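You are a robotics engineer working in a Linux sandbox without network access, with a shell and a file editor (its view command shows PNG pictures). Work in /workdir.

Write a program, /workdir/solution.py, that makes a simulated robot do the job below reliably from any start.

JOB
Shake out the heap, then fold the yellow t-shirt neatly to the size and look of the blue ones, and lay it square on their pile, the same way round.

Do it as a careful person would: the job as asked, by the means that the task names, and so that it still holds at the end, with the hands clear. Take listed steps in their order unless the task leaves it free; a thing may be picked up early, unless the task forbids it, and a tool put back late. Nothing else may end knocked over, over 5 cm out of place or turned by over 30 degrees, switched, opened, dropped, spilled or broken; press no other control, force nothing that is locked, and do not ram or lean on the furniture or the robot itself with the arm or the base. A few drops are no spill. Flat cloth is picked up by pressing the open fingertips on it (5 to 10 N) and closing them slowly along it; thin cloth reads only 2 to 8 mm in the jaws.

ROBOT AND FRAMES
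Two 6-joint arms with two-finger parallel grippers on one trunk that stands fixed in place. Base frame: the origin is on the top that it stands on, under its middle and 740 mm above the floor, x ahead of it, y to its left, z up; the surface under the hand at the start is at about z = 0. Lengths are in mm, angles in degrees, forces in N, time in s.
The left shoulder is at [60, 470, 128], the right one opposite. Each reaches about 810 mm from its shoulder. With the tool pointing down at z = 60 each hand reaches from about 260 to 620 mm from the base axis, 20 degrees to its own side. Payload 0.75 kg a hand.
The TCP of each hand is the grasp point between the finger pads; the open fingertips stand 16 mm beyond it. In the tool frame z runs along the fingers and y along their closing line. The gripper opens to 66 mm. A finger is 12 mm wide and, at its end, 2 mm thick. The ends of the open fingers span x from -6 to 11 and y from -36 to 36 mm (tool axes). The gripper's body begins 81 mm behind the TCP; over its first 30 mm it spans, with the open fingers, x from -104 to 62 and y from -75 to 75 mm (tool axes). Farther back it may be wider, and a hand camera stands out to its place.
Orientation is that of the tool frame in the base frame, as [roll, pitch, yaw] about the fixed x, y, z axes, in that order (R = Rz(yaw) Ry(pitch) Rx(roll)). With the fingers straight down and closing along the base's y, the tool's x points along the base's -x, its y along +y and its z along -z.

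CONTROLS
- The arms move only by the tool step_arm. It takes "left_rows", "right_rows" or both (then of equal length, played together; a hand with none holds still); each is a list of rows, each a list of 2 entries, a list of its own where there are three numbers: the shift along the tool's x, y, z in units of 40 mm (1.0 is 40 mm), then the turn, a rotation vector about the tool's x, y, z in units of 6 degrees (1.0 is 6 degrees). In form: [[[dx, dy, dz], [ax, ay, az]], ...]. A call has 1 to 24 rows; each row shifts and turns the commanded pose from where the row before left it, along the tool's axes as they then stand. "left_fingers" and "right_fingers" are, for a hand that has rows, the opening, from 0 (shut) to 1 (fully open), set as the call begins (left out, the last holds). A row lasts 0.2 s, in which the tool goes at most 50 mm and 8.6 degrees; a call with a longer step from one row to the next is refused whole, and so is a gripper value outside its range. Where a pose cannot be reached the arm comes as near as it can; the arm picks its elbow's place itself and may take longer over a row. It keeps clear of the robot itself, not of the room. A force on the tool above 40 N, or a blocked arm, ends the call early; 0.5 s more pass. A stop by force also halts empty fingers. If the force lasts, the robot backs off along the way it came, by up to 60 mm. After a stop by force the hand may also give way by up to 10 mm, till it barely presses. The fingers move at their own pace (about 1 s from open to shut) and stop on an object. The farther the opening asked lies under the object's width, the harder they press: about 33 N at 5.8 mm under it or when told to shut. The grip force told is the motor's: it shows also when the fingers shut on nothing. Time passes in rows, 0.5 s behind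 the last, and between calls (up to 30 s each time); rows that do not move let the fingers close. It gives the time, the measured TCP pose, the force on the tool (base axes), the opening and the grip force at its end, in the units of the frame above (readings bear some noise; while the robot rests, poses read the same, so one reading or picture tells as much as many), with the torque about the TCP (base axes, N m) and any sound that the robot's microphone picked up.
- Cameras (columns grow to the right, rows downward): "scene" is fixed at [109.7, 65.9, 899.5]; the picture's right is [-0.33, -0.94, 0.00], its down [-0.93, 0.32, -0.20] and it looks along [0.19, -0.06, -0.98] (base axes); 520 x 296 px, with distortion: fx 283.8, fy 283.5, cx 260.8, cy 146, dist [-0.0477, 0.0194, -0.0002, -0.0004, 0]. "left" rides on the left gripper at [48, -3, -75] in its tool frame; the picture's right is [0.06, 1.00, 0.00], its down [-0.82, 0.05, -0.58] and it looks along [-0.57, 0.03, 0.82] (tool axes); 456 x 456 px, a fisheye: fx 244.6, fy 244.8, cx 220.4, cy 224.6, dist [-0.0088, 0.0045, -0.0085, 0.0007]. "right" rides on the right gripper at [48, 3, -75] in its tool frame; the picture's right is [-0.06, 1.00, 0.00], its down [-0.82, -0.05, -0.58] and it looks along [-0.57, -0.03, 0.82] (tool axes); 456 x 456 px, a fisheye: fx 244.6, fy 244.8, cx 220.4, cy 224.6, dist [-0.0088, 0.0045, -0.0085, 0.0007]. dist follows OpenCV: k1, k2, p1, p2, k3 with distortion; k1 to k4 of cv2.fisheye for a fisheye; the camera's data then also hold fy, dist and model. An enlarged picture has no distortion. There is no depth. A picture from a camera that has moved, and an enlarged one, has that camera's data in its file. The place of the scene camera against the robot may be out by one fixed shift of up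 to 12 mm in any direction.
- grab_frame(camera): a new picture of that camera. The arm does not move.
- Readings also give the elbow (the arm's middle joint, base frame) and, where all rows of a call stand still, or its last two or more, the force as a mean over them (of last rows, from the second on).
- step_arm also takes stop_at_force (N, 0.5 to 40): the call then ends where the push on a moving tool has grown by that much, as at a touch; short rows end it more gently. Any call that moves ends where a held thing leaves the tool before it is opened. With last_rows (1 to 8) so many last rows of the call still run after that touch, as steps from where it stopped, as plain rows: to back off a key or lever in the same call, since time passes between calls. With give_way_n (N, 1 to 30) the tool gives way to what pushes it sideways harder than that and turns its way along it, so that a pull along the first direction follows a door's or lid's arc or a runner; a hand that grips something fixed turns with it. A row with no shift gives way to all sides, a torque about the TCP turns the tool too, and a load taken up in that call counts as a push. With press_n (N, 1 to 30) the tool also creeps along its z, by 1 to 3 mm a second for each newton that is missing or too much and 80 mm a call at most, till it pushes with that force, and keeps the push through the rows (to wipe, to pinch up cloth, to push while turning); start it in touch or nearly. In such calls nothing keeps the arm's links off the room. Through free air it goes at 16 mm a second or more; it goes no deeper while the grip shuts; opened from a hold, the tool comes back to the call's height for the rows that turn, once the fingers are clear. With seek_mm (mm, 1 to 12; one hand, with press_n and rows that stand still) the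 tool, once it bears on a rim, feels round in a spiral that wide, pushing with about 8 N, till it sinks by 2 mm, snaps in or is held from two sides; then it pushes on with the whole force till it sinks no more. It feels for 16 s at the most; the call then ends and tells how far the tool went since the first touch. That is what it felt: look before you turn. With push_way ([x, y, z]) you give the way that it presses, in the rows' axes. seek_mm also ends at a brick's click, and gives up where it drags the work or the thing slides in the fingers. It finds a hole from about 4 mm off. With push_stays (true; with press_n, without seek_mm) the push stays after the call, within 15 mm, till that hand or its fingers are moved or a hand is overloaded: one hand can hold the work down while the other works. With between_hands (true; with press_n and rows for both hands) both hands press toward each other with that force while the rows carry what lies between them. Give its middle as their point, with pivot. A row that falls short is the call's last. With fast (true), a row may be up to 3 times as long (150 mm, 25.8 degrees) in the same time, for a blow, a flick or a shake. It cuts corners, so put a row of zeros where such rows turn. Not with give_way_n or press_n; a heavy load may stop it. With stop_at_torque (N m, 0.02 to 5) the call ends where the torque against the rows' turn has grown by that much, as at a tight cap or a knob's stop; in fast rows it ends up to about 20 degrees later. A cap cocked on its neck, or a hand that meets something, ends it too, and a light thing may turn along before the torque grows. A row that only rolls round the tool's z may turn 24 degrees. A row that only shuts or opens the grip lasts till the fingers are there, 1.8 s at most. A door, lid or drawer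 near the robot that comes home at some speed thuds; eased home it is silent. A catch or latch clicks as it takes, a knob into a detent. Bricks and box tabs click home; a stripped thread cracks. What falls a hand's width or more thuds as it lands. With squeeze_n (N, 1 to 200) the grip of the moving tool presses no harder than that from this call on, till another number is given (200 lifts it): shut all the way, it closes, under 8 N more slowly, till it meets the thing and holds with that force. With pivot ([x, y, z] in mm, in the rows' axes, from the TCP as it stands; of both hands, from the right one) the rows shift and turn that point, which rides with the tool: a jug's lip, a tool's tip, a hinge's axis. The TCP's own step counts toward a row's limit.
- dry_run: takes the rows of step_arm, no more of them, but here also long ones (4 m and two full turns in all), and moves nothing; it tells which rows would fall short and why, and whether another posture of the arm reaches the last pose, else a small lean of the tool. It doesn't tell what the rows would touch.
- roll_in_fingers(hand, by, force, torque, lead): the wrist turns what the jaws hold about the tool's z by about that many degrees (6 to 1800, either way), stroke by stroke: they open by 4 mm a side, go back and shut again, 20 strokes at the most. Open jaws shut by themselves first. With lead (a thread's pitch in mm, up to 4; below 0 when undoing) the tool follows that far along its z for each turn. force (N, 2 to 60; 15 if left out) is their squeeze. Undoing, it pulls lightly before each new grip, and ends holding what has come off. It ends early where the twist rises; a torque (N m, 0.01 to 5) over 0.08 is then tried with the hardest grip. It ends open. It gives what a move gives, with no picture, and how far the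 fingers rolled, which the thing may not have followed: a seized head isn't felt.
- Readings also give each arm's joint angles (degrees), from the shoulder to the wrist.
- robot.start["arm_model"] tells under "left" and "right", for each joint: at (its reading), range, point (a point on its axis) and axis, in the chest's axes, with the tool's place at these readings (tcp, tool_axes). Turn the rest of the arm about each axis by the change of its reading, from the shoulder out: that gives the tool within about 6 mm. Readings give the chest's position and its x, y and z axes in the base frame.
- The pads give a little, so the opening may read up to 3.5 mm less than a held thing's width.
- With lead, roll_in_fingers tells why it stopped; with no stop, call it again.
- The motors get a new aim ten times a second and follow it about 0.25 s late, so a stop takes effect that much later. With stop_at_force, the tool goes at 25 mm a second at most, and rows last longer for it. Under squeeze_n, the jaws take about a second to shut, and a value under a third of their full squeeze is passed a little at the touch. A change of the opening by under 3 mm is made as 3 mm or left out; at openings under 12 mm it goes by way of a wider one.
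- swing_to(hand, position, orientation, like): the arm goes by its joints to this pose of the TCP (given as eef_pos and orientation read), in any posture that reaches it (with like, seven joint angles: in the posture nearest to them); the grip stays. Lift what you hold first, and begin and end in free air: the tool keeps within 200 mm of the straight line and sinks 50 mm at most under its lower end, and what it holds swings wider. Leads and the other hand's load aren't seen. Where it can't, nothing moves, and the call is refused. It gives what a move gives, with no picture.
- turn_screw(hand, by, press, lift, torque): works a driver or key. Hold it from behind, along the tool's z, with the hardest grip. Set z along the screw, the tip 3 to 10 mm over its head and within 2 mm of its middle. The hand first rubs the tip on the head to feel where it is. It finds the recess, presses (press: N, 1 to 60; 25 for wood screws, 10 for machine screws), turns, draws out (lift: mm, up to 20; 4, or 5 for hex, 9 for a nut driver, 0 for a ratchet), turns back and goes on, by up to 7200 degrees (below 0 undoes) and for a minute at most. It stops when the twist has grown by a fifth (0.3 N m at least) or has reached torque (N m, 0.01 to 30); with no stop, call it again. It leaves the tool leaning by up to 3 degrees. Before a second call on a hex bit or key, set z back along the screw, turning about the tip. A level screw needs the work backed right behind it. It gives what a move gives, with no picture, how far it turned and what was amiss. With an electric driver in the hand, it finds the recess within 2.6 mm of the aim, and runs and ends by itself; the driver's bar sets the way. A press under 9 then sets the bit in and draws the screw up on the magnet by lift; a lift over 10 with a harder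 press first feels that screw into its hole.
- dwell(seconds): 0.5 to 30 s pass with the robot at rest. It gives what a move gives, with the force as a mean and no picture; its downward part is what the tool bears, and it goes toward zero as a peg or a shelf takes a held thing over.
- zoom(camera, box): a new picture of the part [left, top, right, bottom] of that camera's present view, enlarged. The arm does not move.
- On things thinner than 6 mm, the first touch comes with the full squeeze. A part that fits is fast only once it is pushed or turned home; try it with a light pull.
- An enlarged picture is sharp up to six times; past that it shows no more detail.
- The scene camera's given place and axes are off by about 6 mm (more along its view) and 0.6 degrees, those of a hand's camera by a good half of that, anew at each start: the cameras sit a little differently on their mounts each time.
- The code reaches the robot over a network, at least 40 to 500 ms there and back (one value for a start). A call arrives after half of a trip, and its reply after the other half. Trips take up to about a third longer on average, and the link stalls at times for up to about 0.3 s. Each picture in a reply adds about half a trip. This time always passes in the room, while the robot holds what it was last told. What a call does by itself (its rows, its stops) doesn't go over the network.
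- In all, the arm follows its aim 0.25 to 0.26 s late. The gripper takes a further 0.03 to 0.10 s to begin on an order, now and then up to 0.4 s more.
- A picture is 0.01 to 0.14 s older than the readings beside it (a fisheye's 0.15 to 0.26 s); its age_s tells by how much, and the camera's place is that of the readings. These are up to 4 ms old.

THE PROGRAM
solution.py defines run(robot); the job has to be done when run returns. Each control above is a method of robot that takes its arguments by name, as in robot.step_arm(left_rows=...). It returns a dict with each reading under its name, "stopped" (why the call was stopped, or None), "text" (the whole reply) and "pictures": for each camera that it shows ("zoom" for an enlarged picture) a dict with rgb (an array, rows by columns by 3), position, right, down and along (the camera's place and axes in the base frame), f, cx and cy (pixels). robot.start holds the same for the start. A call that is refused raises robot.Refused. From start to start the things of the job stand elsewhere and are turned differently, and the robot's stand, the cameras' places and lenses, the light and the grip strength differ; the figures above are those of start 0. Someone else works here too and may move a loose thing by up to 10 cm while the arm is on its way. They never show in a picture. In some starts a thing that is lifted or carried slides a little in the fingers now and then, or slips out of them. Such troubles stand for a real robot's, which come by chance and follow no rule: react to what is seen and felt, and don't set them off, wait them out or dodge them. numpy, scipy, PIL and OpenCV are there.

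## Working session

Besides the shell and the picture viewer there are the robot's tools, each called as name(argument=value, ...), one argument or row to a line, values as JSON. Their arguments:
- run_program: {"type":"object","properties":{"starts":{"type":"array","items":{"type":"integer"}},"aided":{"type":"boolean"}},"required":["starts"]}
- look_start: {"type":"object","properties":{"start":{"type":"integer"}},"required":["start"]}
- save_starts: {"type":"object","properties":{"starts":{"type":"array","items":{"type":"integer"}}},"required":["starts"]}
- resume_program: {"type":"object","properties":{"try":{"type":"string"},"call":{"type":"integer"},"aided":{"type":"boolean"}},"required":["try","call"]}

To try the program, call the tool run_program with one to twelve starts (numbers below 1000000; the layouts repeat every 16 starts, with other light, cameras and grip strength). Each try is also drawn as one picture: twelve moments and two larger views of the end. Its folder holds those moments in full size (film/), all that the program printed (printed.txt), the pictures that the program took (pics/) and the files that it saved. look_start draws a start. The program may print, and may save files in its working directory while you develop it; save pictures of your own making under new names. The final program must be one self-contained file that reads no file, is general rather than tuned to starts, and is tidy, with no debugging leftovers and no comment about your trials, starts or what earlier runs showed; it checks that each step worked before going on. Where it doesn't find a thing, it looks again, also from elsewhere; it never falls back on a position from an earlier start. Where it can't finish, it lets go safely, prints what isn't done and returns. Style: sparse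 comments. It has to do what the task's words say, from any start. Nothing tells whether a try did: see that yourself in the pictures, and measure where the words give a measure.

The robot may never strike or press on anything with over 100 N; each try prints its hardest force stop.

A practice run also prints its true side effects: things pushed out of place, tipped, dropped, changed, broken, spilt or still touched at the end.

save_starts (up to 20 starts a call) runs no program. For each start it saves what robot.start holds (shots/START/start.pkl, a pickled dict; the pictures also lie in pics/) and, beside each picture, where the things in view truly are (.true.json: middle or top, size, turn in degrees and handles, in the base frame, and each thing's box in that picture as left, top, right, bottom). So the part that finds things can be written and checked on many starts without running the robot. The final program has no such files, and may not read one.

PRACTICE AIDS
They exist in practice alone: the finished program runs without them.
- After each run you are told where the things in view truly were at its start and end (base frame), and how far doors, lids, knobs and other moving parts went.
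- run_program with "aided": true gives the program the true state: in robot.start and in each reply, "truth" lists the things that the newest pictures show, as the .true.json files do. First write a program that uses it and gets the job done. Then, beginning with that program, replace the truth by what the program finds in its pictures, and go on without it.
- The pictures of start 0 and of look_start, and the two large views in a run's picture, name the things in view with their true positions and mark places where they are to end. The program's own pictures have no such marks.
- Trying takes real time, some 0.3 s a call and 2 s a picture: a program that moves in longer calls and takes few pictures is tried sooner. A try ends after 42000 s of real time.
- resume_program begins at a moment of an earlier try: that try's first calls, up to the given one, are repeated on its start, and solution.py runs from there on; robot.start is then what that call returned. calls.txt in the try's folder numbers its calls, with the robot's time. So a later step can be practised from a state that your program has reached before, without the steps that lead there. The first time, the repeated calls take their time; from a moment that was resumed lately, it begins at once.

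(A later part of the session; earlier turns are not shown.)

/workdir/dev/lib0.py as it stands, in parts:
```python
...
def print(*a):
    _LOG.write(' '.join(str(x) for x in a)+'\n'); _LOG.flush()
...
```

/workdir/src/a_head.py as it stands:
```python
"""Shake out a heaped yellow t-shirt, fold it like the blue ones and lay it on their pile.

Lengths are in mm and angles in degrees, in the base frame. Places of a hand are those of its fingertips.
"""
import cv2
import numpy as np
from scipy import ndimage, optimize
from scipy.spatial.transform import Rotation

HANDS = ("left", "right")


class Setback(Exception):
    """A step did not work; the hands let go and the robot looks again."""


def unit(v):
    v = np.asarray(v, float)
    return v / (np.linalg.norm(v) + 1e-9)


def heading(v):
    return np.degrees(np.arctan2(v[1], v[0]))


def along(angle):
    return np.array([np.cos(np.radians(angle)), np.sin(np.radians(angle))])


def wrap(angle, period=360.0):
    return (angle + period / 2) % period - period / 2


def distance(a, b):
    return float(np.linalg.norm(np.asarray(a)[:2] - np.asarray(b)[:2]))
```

```bash
cd /workdir; cat src/c_view.py src/d_shirt.py
```

```text
# ---------------------------------------------------------------- pictures

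CELL = 2.0
WORK_AREA = (-80, 600, -320, 560)


def project(picture, points):
    """Pixels of base-frame points, and whether each lies in the picture."""
    d = np.asarray(points, float) - np.asarray(picture["position"])
    x, y, z = (d @ np.asarray(picture[axis]) for axis in ("right", "down", "along"))
    k = picture.get("dist")
    if picture.get("model") == "fisheye":
        r = np.hypot(x, y) + 1e-9
        angle = np.arctan2(r, z)
        scale = angle * np.polyval([*k[::-1], 1], angle ** 2) / r
        u, v, seen = x * scale, y * scale, angle < 0.98
    else:
        u, v = x / np.maximum(z, 1), y / np.maximum(z, 1)
        r2 = u * u + v * v
        seen = r2 < 2.5
        if k is not None and len(k):
            scale = 1 + k[0] * r2 + k[1] * r2 ** 2 + k[4] * r2 ** 3
            u, v = (u * scale + 2 * k[2] * u * v + k[3] * (r2 + 2 * u * u),
                    v * scale + k[2] * (r2 + 2 * v * v) + 2 * k[3] * u * v)
    u, v = u * picture["f"] + picture["cx"], v * picture.get("fy", picture["f"]) + picture["cy"]
    rows, columns = picture["rgb"].shape[:2]
    return u, v, seen & (u > 1) & (v > 1) & (u < columns - 2) & (v < rows - 2)


def largest_part(mask):
    labels, count = ndimage.label(mask)
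    if not count:
        return mask
    return ndimage.binary_fill_holes(labels == np.bincount(labels[mask]).argmax())


class TopView:
    """A picture laid onto a level plane; cell (i, j) lies at origin + CELL * (i, j)."""

    def __init__(self, picture, area=WORK_AREA, height=4.0):
        self.origin = np.array([area[0], area[2]], float)
        x, y = np.meshgrid(np.arange(area[0], area[1], CELL), np.arange(area[2], area[3], CELL), indexing="ij")
        self.places = np.stack([x, y], axis=-1)
        self.points = np.dstack([x, y, np.full_like(x, height)])
        u, v, self.seen = project(picture, self.points)
        self.rgb = cv2.remap(picture["rgb"], u.astype("f4"), v.astype("f4"), cv2.INTER_LINEAR)
        self.rgb[~self.seen] = 0

    def colour(self, hues, saturation):
        hue, sat, value = cv2.split(cv2.cvtColor(cv2.GaussianBlur(self.rgb, (3, 3), 0), cv2.COLOR_RGB2HSV))
        return (hue >= hues[0]) & (hue <= hues[1]) & (sat > saturation) & (value > 35) & self.seen

    def yellow(self):
        return largest_part(self.colour((13, 32), 112) | self.red())

    def red(self):
        return self.colour((0, 8), 110) | self.colour((172, 180), 110)

    def blue(self):
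        return largest_part(self.colour((98, 118), 75))

    def at(self, image, places, outside=0.0):
        cells = (np.asarray(places, float) - self.origin) / CELL
        return ndimage.map_coordinates(image.astype("f4"), np.moveaxis(cells, -1, 0), order=1, cval=outside)


def hand_view(picture, pose, area, height):
    """The top view from a hand's camera, without what the fingers hide."""
    view = TopView(picture, area, height)
    tcp, turn = pose
    camera = turn.inv().apply(np.asarray(picture["position"]) - tcp)
    rays = (view.points - tcp) @ turn.as_matrix() - camera
    x, y, _ = np.moveaxis(camera + rays * (TCP_TO_TIP - camera[2]) / np.maximum(rays[..., 2:], 1), -1, 0)
    view.seen &= x > 15 - 0.3 * np.maximum(np.abs(y) - 30, 0)
    return view


# ---------------------------------------------------------------- the shirt's shape

# Half of the flat shirt's outline as (across, down from the collar's tips).
HALF = np.array([(0, 16), (30, 11), (52, 0), (74, 18), (132, 45), (190, 80), (242, 120), (201, 188), (160, 180),
                 (157, 437)], float)
OUTLINE = np.vstack([HALF[1:], HALF[::-1] * (-1, 1)])
SLEEVE_TIP, HEM_CORNER, PRINT = HALF[6], HALF[9], np.array([0.0, 110.0])


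def clip_polygon(polygon, heights):
    """The part of a polygon whose corners' heights are below zero."""
    after, next_heights = np.roll(polygon, -1, axis=0), np.roll(heights, -1)
    cuts = polygon + (after - polygon) * (heights / (heights - next_heights + 1e-9))[:, None]
    keep = np.stack([heights <= 0, heights * next_heights < 0], axis=1)
    return np.stack([polygon, cuts], axis=1)[keep]


class Lie:
    """How the shirt lies: the place and heading of its middle, and one straight fold or none."""

    MIDDLE = np.array([0.0, 220.0])

    def __init__(self, x, y, angle, fold_angle=0.0, fold_distance=1000.0):
        self.values = np.array([x, y, angle, fold_angle, fold_distance])
        self.middle = self.values[:2]
        self.across, self.down = along(angle - 90), along(angle)
        self.normal = along(fold_angle)
        self.fit = 0.0

    def beyond_fold(self, points):
        return (np.asarray(points, float) - self.MIDDLE) @ self.normal - self.values[4]

    def place(self, points):
        """Where points of the flat shirt lie on the table."""
        points = np.asarray(points, float)
        folded = points - self.MIDDLE - 2 * np.maximum(self.beyond_fold(points), 0)[..., None] * self.normal
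        return self.middle + folded @ np.array([self.across, self.down])

    def locate(self, places):
        """Where places on the table lie on the shirt's unfolded part."""
        return (np.asarray(places, float) - self.middle) @ np.array([self.across, self.down]).T + self.MIDDLE

    def parts(self):
        heights = self.beyond_fold(OUTLINE)
        return [self.place(p) for p in (clip_polygon(OUTLINE, heights), clip_polygon(OUTLINE, -heights)) if len(p) > 2]

    def draw(self, shape, origin, cell):
        image = np.zeros(shape, "u1")
        for part in self.parts():
            cv2.fillPoly(image, [((part - origin) / cell * 16)[:, ::-1].round().astype("i4")], 1, shift=4)
        return image > 0


def fit_lie(view, cloth, folded):
    """The lie whose outline covers the seen cloth best; its fit is the shared area over the joint one."""
    centre = view.places[cloth].mean(0)

    def overlap(lie, step):
        drawn = lie.draw(cloth[::step, ::step].shape, view.origin, CELL * step) & view.seen[::step, ::step]
        real = cloth[::step, ::step]
        return np.count_nonzero(drawn & real) / np.count_nonzero(drawn | real)

    folds = [(a, d) for a in range(0, 360, 12) for d in (0, 25, 50, 80, 110, 140)] if folded else [()]
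    angles = np.arange(0, 360, 8)
    turns = np.array([(along(a - 90), along(a)) for a in angles])
    known = ndimage.uniform_filter(np.where(view.seen, cloth, 0.5), 5)
    guesses = []
    for fold in folds:
        points = np.argwhere(Lie(0, 0, 90, *fold).draw((56, 56), -420, 15)) * 15.0 - 420
        middle = points.mean(0)
        shared = view.at(known, centre + (points - middle) @ turns).sum(1) * 15 ** 2
        best = shared.argmax()
        joint = len(points) * 15 ** 2 + cloth.sum() * CELL ** 2 - shared[best]
        guesses += [(shared[i] / joint, [*centre - middle @ turns[i], angles[i], *fold])
                    for i in ([best] if folded else np.argsort(-shared)[:10])]

    def refine(values, step, rounds):
        steps = np.vstack([np.zeros(len(values)), np.diag([14, 14, 5, 6, 12][:len(values)])]) * step / 3
        found = optimize.minimize(lambda v: -overlap(Lie(*v), step), values, method="Nelder-Mead",
                                  options={"initial_simplex": values + steps, "maxfev": rounds})
        return -found.fun, found.x

    ranked = sorted(guesses, key=lambda g: -g[0])[:14]
    ranked = sorted((refine(np.array(v), 3, 110) for _, v in ranked), key=lambda g: -g[0])[:3]
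    fit, values = max((refine(v, 1, 160) for _, v in ranked), key=lambda g: g[0])
    lie = Lie(*values)
    lie.fit = fit
    return lie
```

```bash
cd /workdir; cat src/e_hands.py
```

```text
# ---------------------------------------------------------------- handling cloth

OPENING = 0.6
PRESS = 6.0
HOVER = 34.0
MAST_CLEARANCE = 165.0


def grip_yaw(hand, place, wanted):
    """The yaw nearest to the wanted one at which both fingertips lie level and the hand clears the mast."""
    out = float(bearing(hand, place))
    if not np.linalg.norm(reaching_leans(hand, [*place, 8.0])) < 4:
        return out
    if np.linalg.norm(place) < MAST_CLEARANCE:
        wanted = heading(place) + wrap(wanted - heading(place), 180)
        return out + np.clip(wrap(wanted - out), -150, 150)
    return out + wrap(wanted - out, 180)


def register(seen_by_hand, scene, cloth, place):
    """The shift that lays the hand's view of the cloth on the scene camera's, and how well they then agree."""
    span = 24
    weight = np.exp(-np.sum((seen_by_hand.places - place) ** 2, axis=-1) / (2 * 60.0 ** 2)) * seen_by_hand.seen
    patch = (np.where(seen_by_hand.yellow(), 1, -1) * weight).astype("f4")
    cells = np.moveaxis(np.indices(np.add(patch.shape, 2 * span)), 0, -1) - span
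    known = scene.at(np.where(cloth, 1, -1) * scene.seen, seen_by_hand.origin + CELL * cells)
    score = cv2.matchTemplate(known, patch, cv2.TM_CCORR)
    shifts = CELL * (np.moveaxis(np.indices(score.shape), 0, -1) - span)
    best = np.unravel_index((score - 0.4 * np.sum(shifts ** 2, axis=-1)).argmax(), score.shape)
    possible = cv2.matchTemplate(np.abs(known), np.abs(patch), cv2.TM_CCORR)[best]
    return shifts[best], score[best] / (possible + 1)


class Handler:
    """Looks at the shirt, pinches it and lays it out."""

    def __init__(self, robot):
        self.robot = robot
        self.arms = Arms(robot)
        self.scene = self.cloth = None
        self.whole = robot.grab_frame(camera="scene")["pictures"]["scene"]
        for hand in HANDS:
            self.arms.offset[hand][2] = 3.0

    def look(self):
        """Take an enlarged scene picture of the work area."""
        u, v, _ = project(self.whole, [(x, y, 0) for x in (-30, 560) for y in (-230, 430)])
        rows, columns = self.whole["rgb"].shape[:2]
        box = np.clip([u.min(), v.min(), u.max(), v.max()], 0, [columns, rows] * 2).astype(int).tolist()
        self.scene = TopView(self.robot.zoom(camera="scene", box=box)["pictures"]["zoom"])
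        self.cloth = self.scene.yellow()
        if self.cloth.sum() * CELL ** 2 < 6000:
            raise Setback("the yellow shirt is not in sight")
        return self.scene.places[self.cloth]

    def hand_look(self, hand, area, height):
        picture = dict(self.robot.grab_frame(camera=hand)["pictures"][hand])
        picture["position"] = np.asarray(picture["position"]) - self.arms.offset[hand]
        tcp, turn = self.arms.pose(hand)
        return hand_view(picture, (tcp - self.arms.offset[hand], turn), area, height)

    def inside(self, place, depth=17.0):
        """The place that lies so deep in the cloth from its outline nearest to the given place."""
        points = self.scene.places[self.cloth]
        edge = points[np.linalg.norm(points - place, axis=1).argmin()]
        return edge + depth * unit(points[np.linalg.norm(points - edge, axis=1) < 45].mean(0) - edge)

    def sight(self, hand, place, height):
        """Correct the hand's offset by what its camera sees around the place."""
        view = self.hand_look(hand, (place[0] - 130, place[0] + 130, place[1] - 130, place[1] + 130), height)
        shift, agreement = register(view, self.scene, self.cloth, place)
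        log("sight", hand, place.round(), shift, round(agreement, 3), self.arms.offset[hand].round(1), view=view)
        if agreement > 0.85:
            self.arms.offset[hand][:2] -= shift
        return agreement

    def pinch(self, grips, opening=OPENING, height=0.0, travel=100.0, leans=None, shifts=None):
        """Pinch the cloth; grips gives each hand's place and wanted yaw."""
        arms, ways, yaws = self.arms, {}, {}
        for hand, (place, wanted) in grips.items():
            yaws[hand] = wanted if leans else grip_yaw(hand, place, wanted)
            behind = place + 20 * along(yaws[hand])
            x, y, z = arms.tip(hand)
            ways[hand] = [(x, y, max(z, travel - 30)), (*behind, travel), (*behind, HOVER + height)]
        arms.move(ways, yaws, opening, rest=1, leans=leans or UPRIGHT)
        for hand, (place, _) in grips.items():
            self.sight(hand, place, 4.0 + height)
        lag = {h: arms.tip(h, True) - arms.tip(h) for h in grips}
        arms.move({h: [(*grips[h][0] + lag[h][:2], 24 + height), (*grips[h][0] + lag[h][:2], 9 + height)]
                   for h in grips}, pace=25)
        self.press(list(grips))
        if not height:
            for hand in grips:
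                arms.offset[hand][2] += np.clip(arms.tip(hand)[2], -8, 8) / 2
        self.close(shifts or {h: (0.0, 0.0) for h in grips})
        empty = [h for h in grips if arms.width(h) < 1.0]
        if empty:
            raise Setback(f"the {empty[0]} hand caught no cloth")

    def close(self, shifts):
        command = self.arms.command
        self.arms.play({h: [(command[h][0] + (*np.multiply(shift, part), -2), command[h][1])
                            for part in (0.6, 1, 1, 1)] for h, shift in shifts.items()}, 0.0)

    def press(self, hands):
        arms = self.arms
        for rows in (4, 3, 3, 4):
            before = {h: arms.tip(h)[2] for h in hands}
            arms.stay(hands, rows, press_n=PRESS)
            if all(arms.readings[h + "_force"][2] > 8 or before[h] - arms.tip(h)[2] < 2 for h in hands):
                return

    def release(self, hands=HANDS, sweep=None, opening=OPENING):
        """Let go; a sweep then brushes the pinched pleat flat."""
        self.arms.stay(hands, 2, opening)
        if sweep is not None:
            tips = {h: self.arms.tip(h, True) + (*sweep, 0) for h in hands}
            self.arms.move({h: [tip, tip + (*np.multiply(sweep, 0.4), 40)] for h, tip in tips.items()}, pace=30)

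    def trail(self, place, shake=True):
        """Hang the shirt from one place, shake it and draw it out straight; the left hand keeps hold."""
        arms = self.arms
        centre = self.scene.places[self.cloth].mean(0)
        self.pinch({"left": (place, heading(place - centre))}, travel=140)
        arms.move({"left": [(*place, 130), (230, -60, 420), (190, -115, 540)]}, {"left": -78.0})
        if shake:
            arms.shake(["left"], (130, 40, -25))
        arms.move({"left": [(260, 70, 380), (330, 260, 170), (390, 390, 70), (425, 470, 35)]}, {"left": -20.0})

    def spread(self, ends, yaws, shake=True):
        """Hang the shirt between both hands, shake it and draw it flat toward the robot, to the given ends."""
        arms = self.arms
        rise = (ends["right"][0] - ends["left"][0]) / 2
        near = (ends["right"][0] + ends["left"][0]) / 2

        def way(*stations):
            return {h: [(x + (ends[h][0] - near) * (1 - up), ends[h][1], z + sign * rise * up)
                        for x, z, up in stations] for h, sign in zip(HANDS, (1, -1))}

        lift = way((440, 300, 0.7), (490, 430, 1))
        for hand in HANDS:
            lift[hand].insert(0, arms.tip(hand) + (0, 0, 70))
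        arms.move(lift, yaws)
        if shake:
            arms.shake(HANDS, (-120, 0, -20))
        arms.move(way((600, 380, 1), (610, 270, 1), (540, 170, 0.7), (near + 190, 75, 0.2), (near + 60, 25, 0),
                      (near, 11, 0)))

    def turn_over(self, targets, arch=0.72):
        """Carry what the hands hold over an arch to the targets."""
        ways = {}
        for hand, target in targets.items():
            start = self.arms.tip(hand)[:2]
            radius = distance(start, target) / 2
            ways[hand] = [(*start + (target - start) * part, 16 + radius * arch * high)
                          for part, high in ((0.1, 0.5), (0.35, 1), (0.62, 1), (0.87, 0.52), (1, 0))]
        self.arms.move(ways, pace=36)
```

```bash
cd /workdir; cat dev/build.sh dev/devlog.py dev/xc.py dev/x6.py
```

```text
#!/bin/bash
cd /workdir; cat src/a_head.py dev/devlog.py src/[b-y]_*.py dev/xc.py dev/$1.py > solution.py
import os,time,pickle
_LOG=open('log.txt','a'); _N=[0]; _REC=[]
START=int(os.getcwd().split('start')[-1])
def log(*a,view=None,marks=()):
    if view is not None:
        _N[0]+=1; im=view.rgb[...,::-1].copy(); im[~view.seen]//=3; k=2 if im.shape[0]<200 else 1
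        im=cv2.resize(im,None,fx=k,fy=k)
        for m in marks:
            q=((np.atleast_2d(m)[:,:2]-view.origin)/CELL*k)[:,::-1].round().astype(int)
            if len(q)==1: cv2.circle(im,tuple(q[0].tolist()),3,(255,0,0),-1)
            else: cv2.polylines(im,[q],True,(255,0,0),1)
        cv2.imwrite(f'v{_N[0]:02d}_{a[0]}.png',im[::-1,::-1]); a=(f'<v{_N[0]:02d}>',)+a
    _LOG.write(' '.join(str(x) for x in a)+'\n'); _LOG.flush()
class Spy:
    def __init__(s,robot):
        s.robot=robot; s.start=robot.start; s.Refused=robot.Refused; s.n=0; s.truth=robot.start.get('truth'); s.t0=time.time(); s.last=dict(robot.start)
    def __getattr__(s,name):
        f=getattr(s.robot,name)
        def call(**k):
            t=time.time(); r=f(**k); s.n+=1
            if r.get('truth'): s.truth=r['truth']
            if name=='step_arm':
                s.last=r; hs=[h for h in HANDS if h+'_rows' in k]
                o=f"  [{s.n} t={r['time_s']} +{time.time()-t:.0f}] {len(k[hs[0]+'_rows'])}r {'P' if 'press_n' in k else ''}{'F' if k.get('fast') else ''}"
                for h in hs: o+=f" {h[0].upper()}{np.round(r[h+'_eef_pos']).astype(int)} F{np.round(r[h+'_force']).astype(int)} w{r[h+'_grip_width']} g{r.get(h+'_grip_force')}"
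                log(o, r['stopped'] or '')
            elif r.get('pictures'):
                _REC.append(dict(n=s.n,name=name,k=k,pic=next(iter(r['pictures'].values())),truth=r.get('truth'),v=_N[0],read={a:b for a,b in s.last.items() if 'eef' in a or 'orient' in a}))
                pickle.dump(_REC,open('rec.pkl','wb'))
            return r
        return call
    def yellow(s):
        return next((t for t in s.truth or [] if 'yellow' in t['name']),None)
    def tell(s):
        t=s.yellow()
        if t: log('    truth',{k:np.array(t[k]).astype(int if k!='lies_open' else float).tolist() for k in ('own_corners','neck','lies_open','top_z','corners') if k in t})
def see(H,tag,polys=()):
    P=H.look(); log(tag,'area',int(len(P)*4/100),view=H.scene,marks=polys); H.robot.tell(); return P
def begin(robot,offsets):
    H=Handler(Spy(robot))
    for h,o in zip(HANDS,offsets): H.arms.offset[h]=np.array(o,float)
    return H
def edge_along(H,start,way):
    t=np.arange(0,300,1.); inside=H.scene.at(H.cloth,start+t[:,None]*way)>.5
    return start+way*t[np.argmin(inside)]
def true_pile(H):
    pile=max((t for t in H.robot.truth if 'blue' in t['name']),key=lambda t:t['centre'][2]); return np.array(pile['centre'][:2]),along(pile['yaw']-90)
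def pile_view(H,pc,n):
    A=H.arms; A.move({'right':[A.tip('right')+(0,0,70),(*(pc+n*40),270)]},{'right':heading(n)},fingers=1.,rest=1)
    log('pile',pc,n,view=H.hand_look('right',(pc[0]-190,pc[0]+190,pc[1]-190,pc[1]+190),50)); H.robot.tell()
PC,PN=np.array([323.,-369]),along(-18)
def snap(H,hands,tag):
    for h in hands:
        p=H.robot.grab_frame(camera=h)['pictures'][h]; _N[0]+=1; cv2.imwrite(f'v{_N[0]:02d}_grip_{tag}.png',p['rgb'][100:400,70:370,::-1])
def lie_now(H,tag):
    H.look(); L=fit_lie(H.scene,H.cloth,False); log(tag,L.values.round(1),round(L.fit,3),view=H.scene,marks=L.parts()); H.robot.tell(); return L
def far_of(L): return 1 if L.across[0]>0 else -1
def side_fold(H,L,E=92):
    A=H.arms; sg=far_of(L); u=L.across*sg; v=L.down; a=heading(u); m=-.61*u+.79*v
    t=H.inside(L.place(SLEEVE_TIP*(sg,1)),0); S=edge_along(H,t-24*(.79*u+.61*v)+m*20,-m)+m*2; K=edge_along(H,L.place([sg*100,420]),u)-u*2
    sh={'left':m*14,'right':-u*14}
    H.pinch({'left':(S,heading(m)+90),'right':(K,a+90)},opening=.45,shifts=sh); snap(H,HANDS,'side')
    def to(p):
        d=sg*L.locate(p)[0]; return p-u*(d-(2*E-d+4))
    H.turn_over({'left':to(S+sh['left']),'right':to(K+sh['right'])}); H.release(sweep=-u*25,opening=.35); A.park(); see(H,'side')
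def hem_fold(H,L,F=224):
    A=H.arms; v=L.down; sg=far_of(L); u=L.across*sg; q=L.locate(H.scene.places[H.cloth]); top=q[:,1].min()
    lo,hi=np.percentile(sg*q[q[:,1]>370,0],[1,99]); log('strip',np.percentile(q[:,0],[1,99]),top,q[:,1].max(),lo,hi)
    mid=np.median(sg*q[q[:,1]<200,0]); G={}; sh={}
    for h,w,k in (('left',hi,1),('right',lo,-1)):
        p=edge_along(H,L.place([sg*(w-k*25),350]),v)-v*20; G[h]=edge_along(H,p,u*k)-u*k*10; sh[h]=-u*k*18
    a=heading(v); H.pinch({'left':(G['left'],a+8),'right':(G['right'],a+180-4)},opening=.58,leans={'left':v*24-u*8,'right':-v*20+u*8},shifts=sh,height=3); snap(H,HANDS,'hem')
    half=distance(G['left'],G['right'])/2-18
    H.turn_over({h:L.place([sg*(mid+k*half),2*(top+F)-L.locate(G[h])[1]+14]) for h,k in zip(HANDS,(1,-1))},arch=.8)
    H.release(opening=.4,sweep=-v*20); A.move({h:[A.tip(h)+(0,0,40)] for h in HANDS}); A.move({'left':[(330,380,150)],'right':[(190,20,150)]}); A.park(); see(H,'half')
def carry(H,L,pc,n):
    A=H.arms; v=L.down; q=L.locate(H.scene.places[H.cloth]); log('pack',np.percentile(q[:,0],[1,99]),q[:,1].min(),q[:,1].max())
    G=edge_along(H,L.place([np.median(q[:,0]),150]),v)-v*18
    H.pinch({'right':(G,heading(v)+90)},opening=.85,height=6,leans={'right':-v*8},shifts={'right':-v*28}); snap(H,['right'],'fold')
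    turn=wrap(heading(n)-heading(-v)); y=A.yaw['right']+turn
    A.move({'right':[(*(G-v*50),100),(*(G-v*90),190),(*(G-v*110),260)]},leans=UPRIGHT)
    A.move({'right':[(*(pc-n*125),275)]},{'right':y}); H.robot.grab_frame(camera='scene'); snap(H,['right'],'hang')
    A.move({'right':[(*(pc-n*110),232),(*(pc-n*50),205),(*(pc+n*10),150),(*(pc+n*50),95),(*(pc+n*74),58)]},pace=36); H.release(['right'],sweep=n*25,opening=.45)
    pile_view(H,pc,n)
def run(robot):
    H=begin(robot,[(0,3,3.9),(9,-5,2.6)]); A=H.arms
    P=see(H,'one'); L=Lie(np.percentile(P[:,0],2)+91,P[:,1].max()-220,-90)
    side_fold(H,L); hem_fold(H,L); carry(H,L,PC,PN)
```

```bash
cd /workdir; dev/build.sh x6; python3 -c "import ast;ast.parse(open('solution.py').read())"; sed -n 100,115p runs/018_start12/calls.txt; cat dev/vs.py dev/mock.py
```

```text
100 205.6 s step_arm
101 206.0 s grab_frame
102 206.6 s grab_frame
103 208.1 s step_arm
104 209.8 s step_arm
105 211.5 s step_arm
106 215.0 s step_arm
107 219.8 s step_arm
108 221.5 s step_arm
109 223.1 s step_arm
110 225.9 s step_arm
111 226.3 s zoom
112 226.9 s zoom
113 230.4 s step_arm
114 230.8 s grab_frame
115 231.4 s grab_frame
import sys,glob,cv2,numpy as np,os,re
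# usage: vs.py run [starts|all] [regex] [height]
run=sys.argv[1]
if run=='last': run=sorted(glob.glob('/workdir/runs/*'))[-1].split('/')[-1][:3]
ds=sorted(glob.glob('/workdir/runs/%03d_*'%int(run)),key=lambda d:int(d.split('start')[-1]))
if len(sys.argv)>2 and sys.argv[2]!='all': ds=[d for d in ds if d.split('start')[-1] in sys.argv[2].split(',')]
pat=sys.argv[3] if len(sys.argv)>3 else '.'; h=int(sys.argv[4]) if len(sys.argv)>4 else 260
sl=sys.argv[5] if len(sys.argv)>5 else ':'
W=1990; rows=[]; row=[]; w=0
for d in ds:
    fs=[f for f in sorted(glob.glob(d+'/v[0-9]*.png')) if re.search(pat,os.path.basename(f))]; fs=eval('fs[%s]'%sl)
    for f in fs:
        im=cv2.imread(f)
        if im.shape[:2]==(340,440): im=im[15:315,25:395]
        im=cv2.resize(im,(int(im.shape[1]*h/im.shape[0]),h),interpolation=cv2.INTER_AREA)
        cv2.putText(im,d.split('start')[-1]+' '+os.path.basename(f)[1:-4],(3,13),0,0.45,(0,0,255),1,cv2.LINE_AA)
        if w+im.shape[1]>W: rows.append(row); row=[]; w=0
        row.append(im); w+=im.shape[1]
    if len(sys.argv)>6 and row: rows.append(row); row=[]; w=0
if row: rows.append(row)
rows=[np.hstack(r) for r in rows]; W=max(r.shape[1] for r in rows)
im=np.vstack([np.pad(r,((0,2),(0,W-r.shape[1]),(0,0))) for r in rows]); cv2.imwrite('/workdir/tmp/m.png',im); print(im.shape)
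import sys,pickle,json,numpy as np,importlib.util,os,time
from scipy.spatial.transform import Rotation as Rot
src=open('/workdir/dev/lib0.py').read().split('class Rig')[0]; exec(src)
class Mock:
    class Refused(Exception): pass
    def __init__(s,n=0):
        s.start=pickle.load(open(f'/workdir/shots/{n}/start.pkl','rb')); s.r={k:v for k,v in s.start.items() if k!='pictures'}
        s.truth=json.load(open(f'/workdir/shots/{n}/pics/000_scene.true.json'))['things']; s.start['truth']=s.truth; s.r['truth']=s.truth
        s.c={h:(np.array(s.r[h+'_eef_pos'],float),Rot.from_euler('xyz',s.r[h+'_orientation'],degrees=True)) for h in HANDS}; s.t=0; s.n=0
    def step_arm(s,**k):
        s.n+=1; assert s.n<900
        L={len(k[h+'_rows']) for h in HANDS if h+'_rows' in k}; assert len(L)==1 and 1<=min(L)<=24,L
        s.t+=0.7+0.2*min(L); m=3 if k.get('fast') else 1
        for h in HANDS:
            p,R=s.c[h]
            for i,(d,a) in enumerate(k.get(h+'_rows',[])):
                assert np.linalg.norm(d)*40<=50*m and np.linalg.norm(a)*6<=8.6*m,(d,a)
                p=p+R.apply(d)*40; R=R*Rot.from_rotvec(np.array(a)*6,degrees=True); q=joints(h,p,R.as_matrix())
                if not(170<q['D']<600 and q['q2']<68 and -100<q['q6']<122 and abs(q['q7'])<172): print('MOCK unreachable',s.n,h,i,p.round(),{a:round(b) for a,b in q.items()})
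            if 'press_n' in k and h+'_rows' in k and p[2]<45: p=np.array([p[0],p[1],16.])
            s.c[h]=(p,R); s.r[h+'_eef_pos']=p.tolist(); s.r[h+'_orientation']=R.as_euler('xyz',degrees=True).tolist()
            s.r[h+'_force']=[0,0,11 if 'press_n' in k else 0]
            if h+'_fingers' in k: s.r[h+'_grip_width']=max(3.5,66*k[h+'_fingers'])
        s.r['time_s']=round(s.t,1)
        return dict(s.r,stopped=None,text='')
    def dwell(s,seconds): return dict(s.r,stopped=None,text='')
    def grab_frame(s,camera): return dict(pictures={camera:s.start['pictures'][camera]},truth=s.truth,stopped=None)
    def zoom(s,camera,box):
        if SEQ:
            import glob
            run,st,v=(SEQ.pop(0) if len(SEQ)>1 else SEQ[0]).split(':'); R=pickle.load(open(glob.glob('/workdir/runs/%03d_start%s'%(int(run),st))[0]+'/rec.pkl','rb'))
            r=[r for r in R if r['v']==int(v)-1 and r['name']=='zoom'][-1]; return dict(pictures={'zoom':r['pic']},truth=r['truth'],stopped=None)
        return dict(pictures={'zoom':s.start['pictures'][camera]},truth=s.truth,stopped=None)
SEQ=sys.argv[2:]
if __name__=='__main__':
    n=int(sys.argv[1]) if len(sys.argv)>1 else 0
    d=f'/workdir/tmp/mock_start{n}'; os.makedirs(d,exist_ok=True); os.chdir(d); open('log.txt','w')
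    sp=importlib.util.spec_from_file_location('sol','/workdir/solution.py'); M=importlib.util.module_from_spec(sp); sp.loader.exec_module(M)
    r=Mock(n); t=time.time(); M.run(r); print('mock done',r.n,'calls',round(r.t),'s; cpu',round(time.time()-t,1))
```

resume_program(
  try="runs/018_start12",
  call=110,
  aided=true,
)

```text
start 12: the program ran to its end; ended at 303 s after 47 calls; force stops 0; side effects: none; picture: runs/020_start12/film.png
truly, at the start (base frame, mm): yellow t-shirt middle [224.0, 17.0, 32.0], its own corners (two of the hem, then the upper outer ends) [[220.0, 96.0, 1.0], [228.0, 24.0, 1.0], [126.0, -32.0, 1.0], [301.0, 72.0, 1.0]], the middle of its top edge [202.0, -67.0, 5.0], 21% lying open; folded blue t-shirt middle [323.0, -369.0, 31.0], turned 72.0 degrees; folded blue t-shirt middle [313.0, -370.0, 10.0], turned 69.0 degrees
truly, at the end (base frame, mm): yellow t-shirt middle [334.0, -353.0, 56.0], its own corners (two of the hem, then the upper outer ends) [[238.0, -357.0, 45.0], [291.0, -229.0, 5.0], [271.0, -367.0, 73.0], [344.0, -338.0, 52.0]], the middle of its top edge [219.0, -320.0, 62.0], 26% lying open; folded blue t-shirt middle [323.0, -369.0, 31.0], turned 72.0 degrees; folded blue t-shirt middle [313.0, -370.0, 10.0], turned 69.0 degrees
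```

```bash
cd /workdir; cat runs/020_start12/log.txt; python3 dev/vs.py 20 all . 330
```

```text
<v01> one area 1159
    truth {'own_corners': [[387, -171, 2], [188, -162, 14], [282, 175, 12], [482, 168, 3]], 'neck': [244, 260, 2], 'lies_open': 0.78, 'top_z': 20, 'corners': [[482, 168, 3], [147, 251, 4], [127, -159, 5], [387, -171, 2]]}
  [3 t=230.2 +2] 11r  L[477 165  56] F[0 0 2] w29.6 g0.1 R[ 395 -143   59] F[0 0 3] w30.0 g0.0 
<v02> sight left [460. 172.] [-2.  2.] 0.989 [0.  3.  3.9]
<v03> sight right [ 381. -152.] [2. 2.] 0.98 [ 9.  -5.   2.6]
  [6 t=232.8 +2] 2r  L[464 174  23] F[ 6 -4 -1] w29.6 g0.1 R[ 385 -156   28] F[3 3 0] w30.0 g0.2 
  [7 t=234.4 +10] 4r P L[465 173  20] F[ 2 -1  4] w29.6 g0.1 R[ 386 -156   20] F[1 2 2] w30.0 g0.0 
  [8 t=236.0 +11] 3r P L[466 172  20] F[ 2 -1  6] w29.6 g0.1 R[ 388 -155   18] F[ 1  1 12] w30.2 g0.6 
  [9 t=237.8 +14] 4r  L[462 165  19] F[1 3 9] w1.9 g33.5 R[ 382 -155   18] F[ 6  4 10] w2.2 g33.0 
  [12 t=242.0 +20] 10r  L[201 164  34] F[ 0 -1  2] w1.9 g33.2 R[ 292 -164   24] F[ 3  4 -1] w2.1 g33.2 
  [13 t=243.7 +13] 2r  L[200 165  32] F[1 0 1] w22.9 g0.1 R[ 290 -163   23] F[ 4  3 -1] w23.1 g0.0 
  [14 t=245.2 +11] 3r  L[164 170  62] F[ 0  0 -3] w22.9 g0.1 R[ 256 -168   59] F[ 0  0 -4] w23.1 g0.1 
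  [15 t=248.1 +3] 9r  L[268 500 184] F[-3 -1 -3] w22.9 g0.0 R[ 277 -508  218] F[-3  2 -3] w23.1 g0.1 
<v06> side area 756
    truth {'own_corners': [[283, -178, 9], [194, -164, 14], [281, 168, 10], [211, 165, 26]], 'neck': [250, 258, 2], 'lies_open': 0.51, 'top_z': 37, 'corners': [[326, -171, 14], [302, 271, 2], [154, 249, 5], [133, -161, 5]]}
strip [-87.  91.] 4.0 452.0 -97.00000000000003 90.99999999999997
  [17 t=253.1 +5] 18r  L[ 314 -166   40] F[-3  7  2] w38.0 g0.1 R[ 151 -147   50] F[0 1 3] w38.1 g0.0 
<v07> sight left [ 313. -161.] [-2.  2.] 0.982 [2.  1.  3.8]
<v08> sight right [ 142. -151.] [-6.  0.] 0.992 [ 7.  -7.   2.5]
  [20 t=255.6 +5] 2r  L[ 319 -157   26] F[ 1 -2  4] w38.0 g0.5 R[ 151 -163   25] F[1 1 3] w38.1 g0.0 
  [21 t=257.3 +11] 4r P L[ 319 -158   26] F[-6 10  8] w38.0 g0.3 R[ 152 -162   19] F[ 0 -1  4] w38.1 g0.0 
  [22 t=258.8 +9] 3r P L[ 319 -158   26] F[-5 10  8] w38.0 g0.0 R[ 152 -160   17] F[-1 -4 10] w38.2 g0.1 
  [23 t=260.4 +12] 4r  L[ 307 -162   27] F[  4 -10  10] w3.7 g32.6 R[ 169 -157   18] F[-4 -4 14] w3.6 g32.9 
  [26 t=265.6 +29] 16r  L[301 230  34] F[ 1 -2  6] w3.6 g32.7 R[174 198  26] F[ -1 -10   4] w3.6 g33.3 
  [27 t=267.2 +18] 2r  L[301 231  32] F[1 0 5] w26.4 g0.0 R[167 200  27] F[0 2 4] w26.5 g0.1 
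  [28 t=268.7 +18] 3r  L[297 261  63] F[-1  0 -3] w26.6 g0.0 R[171 221  32] F[ 0  1 -4] w26.6 g0.0 
  [29 t=270.0 +10] 2r  L[294 262  94] F[ 0  0 -3] w26.6 g0.0 R[171 222  75] F[ 2 14 -2] w26.6 g0.1 
  [30 t=272.1 +5] 6r  L[335 384 161] F[-1  0 -3] w26.6 g0.0 R[201  11 178] F[1 8 2] w26.6 g0.1 
  [31 t=275.4 +2] 12r  L[277 495 185] F[4 1 1] w26.6 g0.1 R[ 278 -508  215] F[-2  0 -4] w26.6 g0.1 
<v11> half area 358
    truth {'own_corners': [[275, 266, 38], [204, 229, 35], [283, 199, 7], [218, 206, 21]], 'neck': [253, 287, 2], 'lies_open': 0.24, 'top_z': 50, 'corners': [[321, 99, 12], [323, 283, 25], [161, 282, 5], [146, 101, 23]]}
pack [-93.  89.] -28.0 178.0
  [33 t=280.0 +3] 16r  R[267 102  76] F[-2 -7  2] w56.6 g0.1 
<v12> sight right [234. 107.] [0. 4.] 0.992 [13.  -7.   2.5]
  [35 t=281.8 +2] 2r  R[249  93  39] F[ 4 12  0] w56.6 g0.1 
  [36 t=283.5 +18] 4r P R[250  96  38] F[0 0 0] w56.6 g0.0 
  [37 t=285.2 +19] 4r  R[251 123  38] F[-2 -8  1] w6.0 g7.9 
  [39 t=288.0 +24] 7r  R[248 194 255] F[ 4 10  1] w4.4 g32.6 
  [40 t=292.3 +46] 17r  R[ 213 -340  295] F[2 2 2] w4.0 g32.5 
  [43 t=296.1 +33] 9r  R[ 398 -401   73] F[-4 -1  1] w4.0 g33.3 
  [44 t=297.6 +26] 2r  R[ 400 -402   72] F[-4  0  0] w29.9 g0.0 
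  [45 t=299.1 +22] 3r  R[ 431 -410  103] F[-2  0 -3] w30.0 g0.0 
  [46 t=302.4 +3] 12r  R[ 372 -395  280] F[ 0  0 -3] w66.0 g0.2 
<v15> pile [ 323. -369.] [ 0.95105652 -0.30901699]
    truth {'own_corners': [[238, -357, 45], [291, -229, 5], [271, -367, 73], [344, -338, 52]], 'neck': [219, -320, 62], 'lies_open': 0.26, 'top_z': 89, 'corners': [[445, -308, 57], [291, -229, 5], [203, -355, 41], [378, -467, 73]]}
(996, 1727, 3)
```

View /workdir/tmp/m.png

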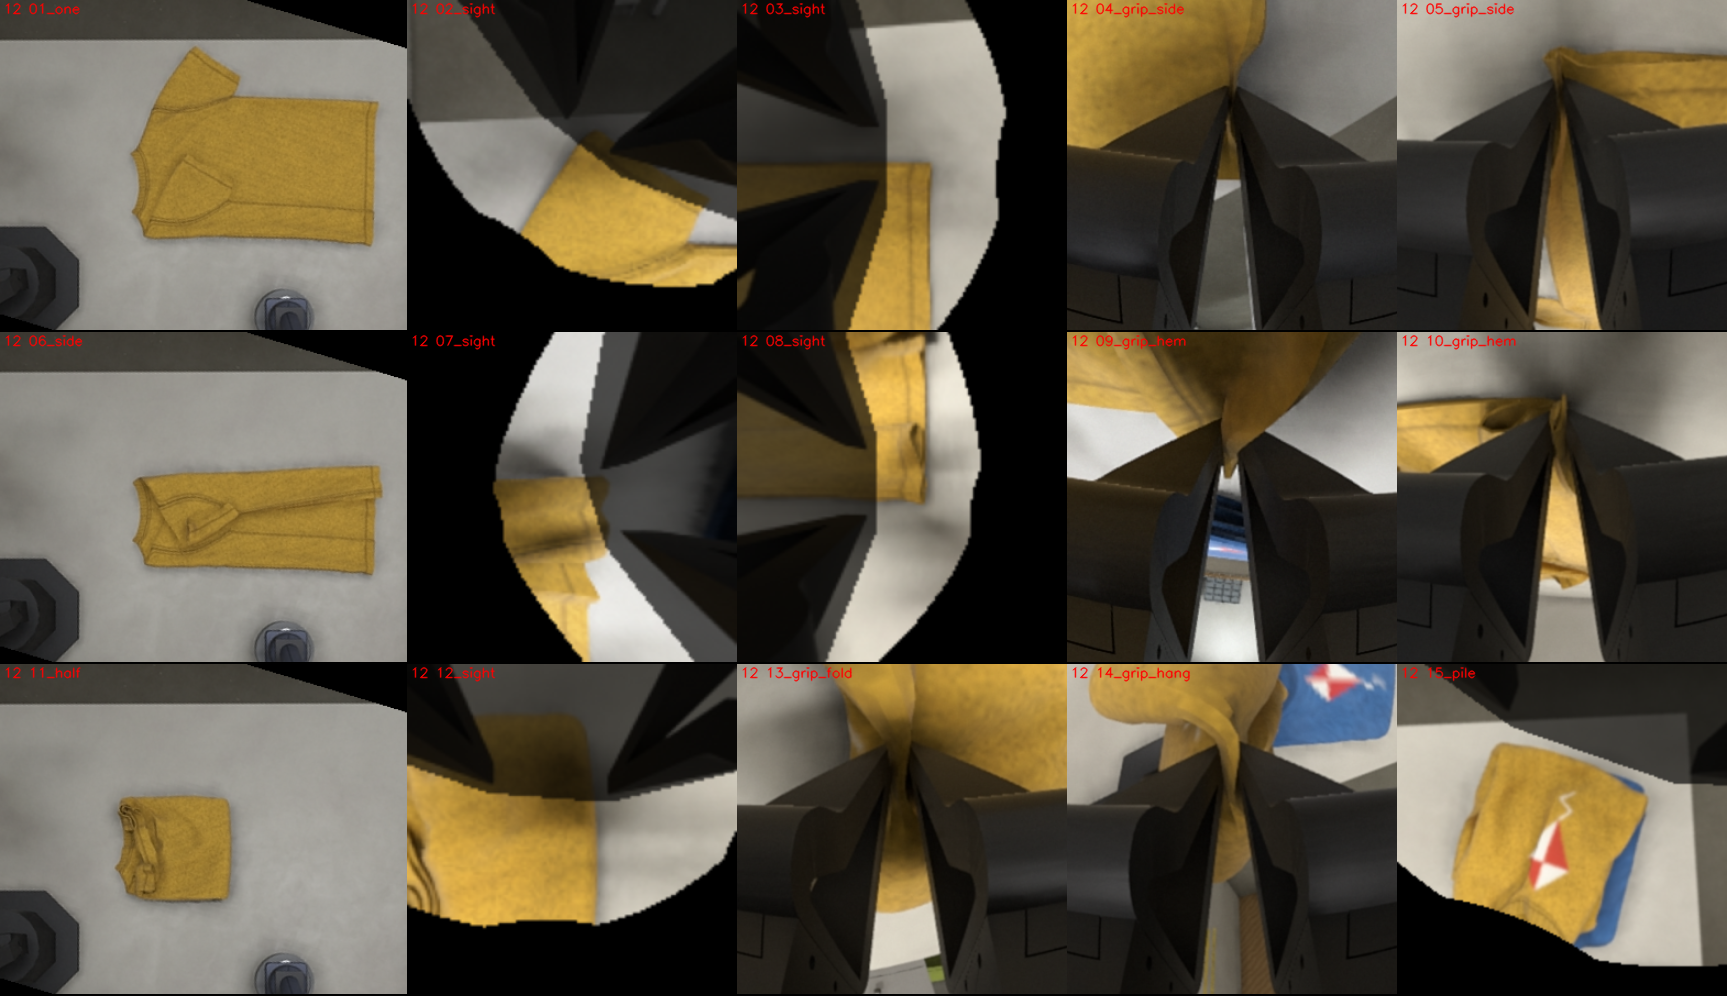

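View /workdir/runs/020_start12/film.png

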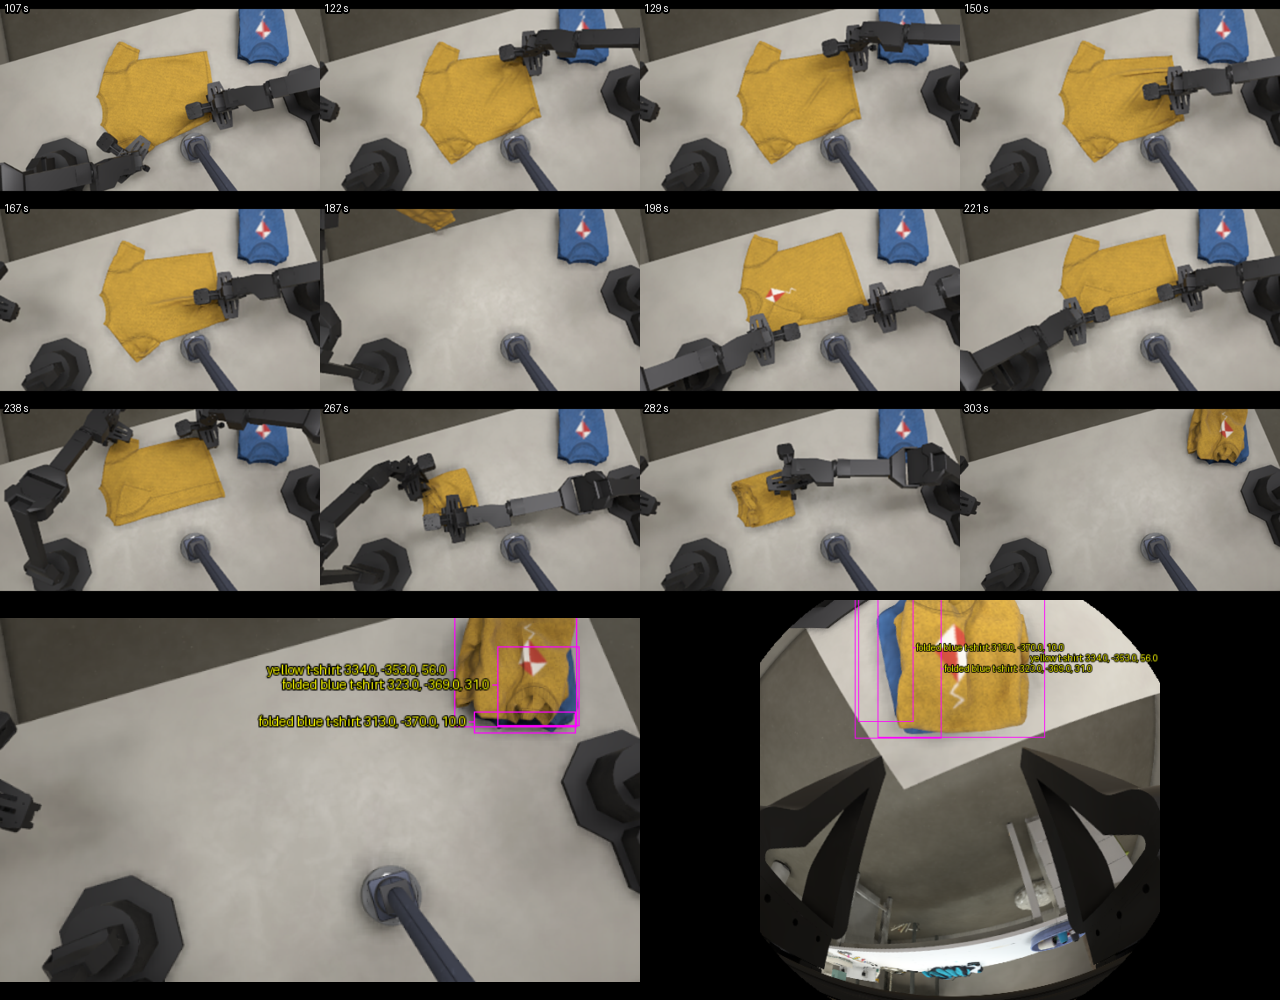

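```bash
cd /workdir; ls runs/020_start12/pics | tail; ls runs/020_start12/film; python3 - <<'E'
import cv2,glob,numpy as np
fs=sorted(glob.glob('runs/020_start12/pics/*.png'))[-4:]
ims=[cv2.imread(f) for f in fs]
print(fs,[i.shape for i in ims])
ims=[cv2.resize(i,(int(i.shape[1]*600/i.shape[0]),600),interpolation=cv2.INTER_CUBIC) for i in ims]
a=np.hstack(ims[:2]); b=np.hstack(ims[2:]); W=max(a.shape[1],b.shape[1])
cv2.imwrite('tmp/m.png',np.vstack([np.pad(x,((0,0),(0,W-x.shape[1]),(0,0))) for x in (a,b)]))
E
```

```text
177_right.json
177_right.png
182_right.json
182_right.png
185_scene.json
185_scene.png
186_right.json
186_right.png
191_right.json
191_right.png
00_107s.png
01_122s.png
02_129s.png
03_150s.png
04_167s.png
05_187s.png
06_198s.png
07_221s.png
08_238s.png
09_267s.png
10_282s.png
11_303s.png
['runs/020_start12/pics/182_right.png', 'runs/020_start12/pics/185_scene.png', 'runs/020_start12/pics/186_right.png', 'runs/020_start12/pics/191_right.png'] [(456, 456, 3), (296, 520, 3), (456, 456, 3), (456, 456, 3)]
```

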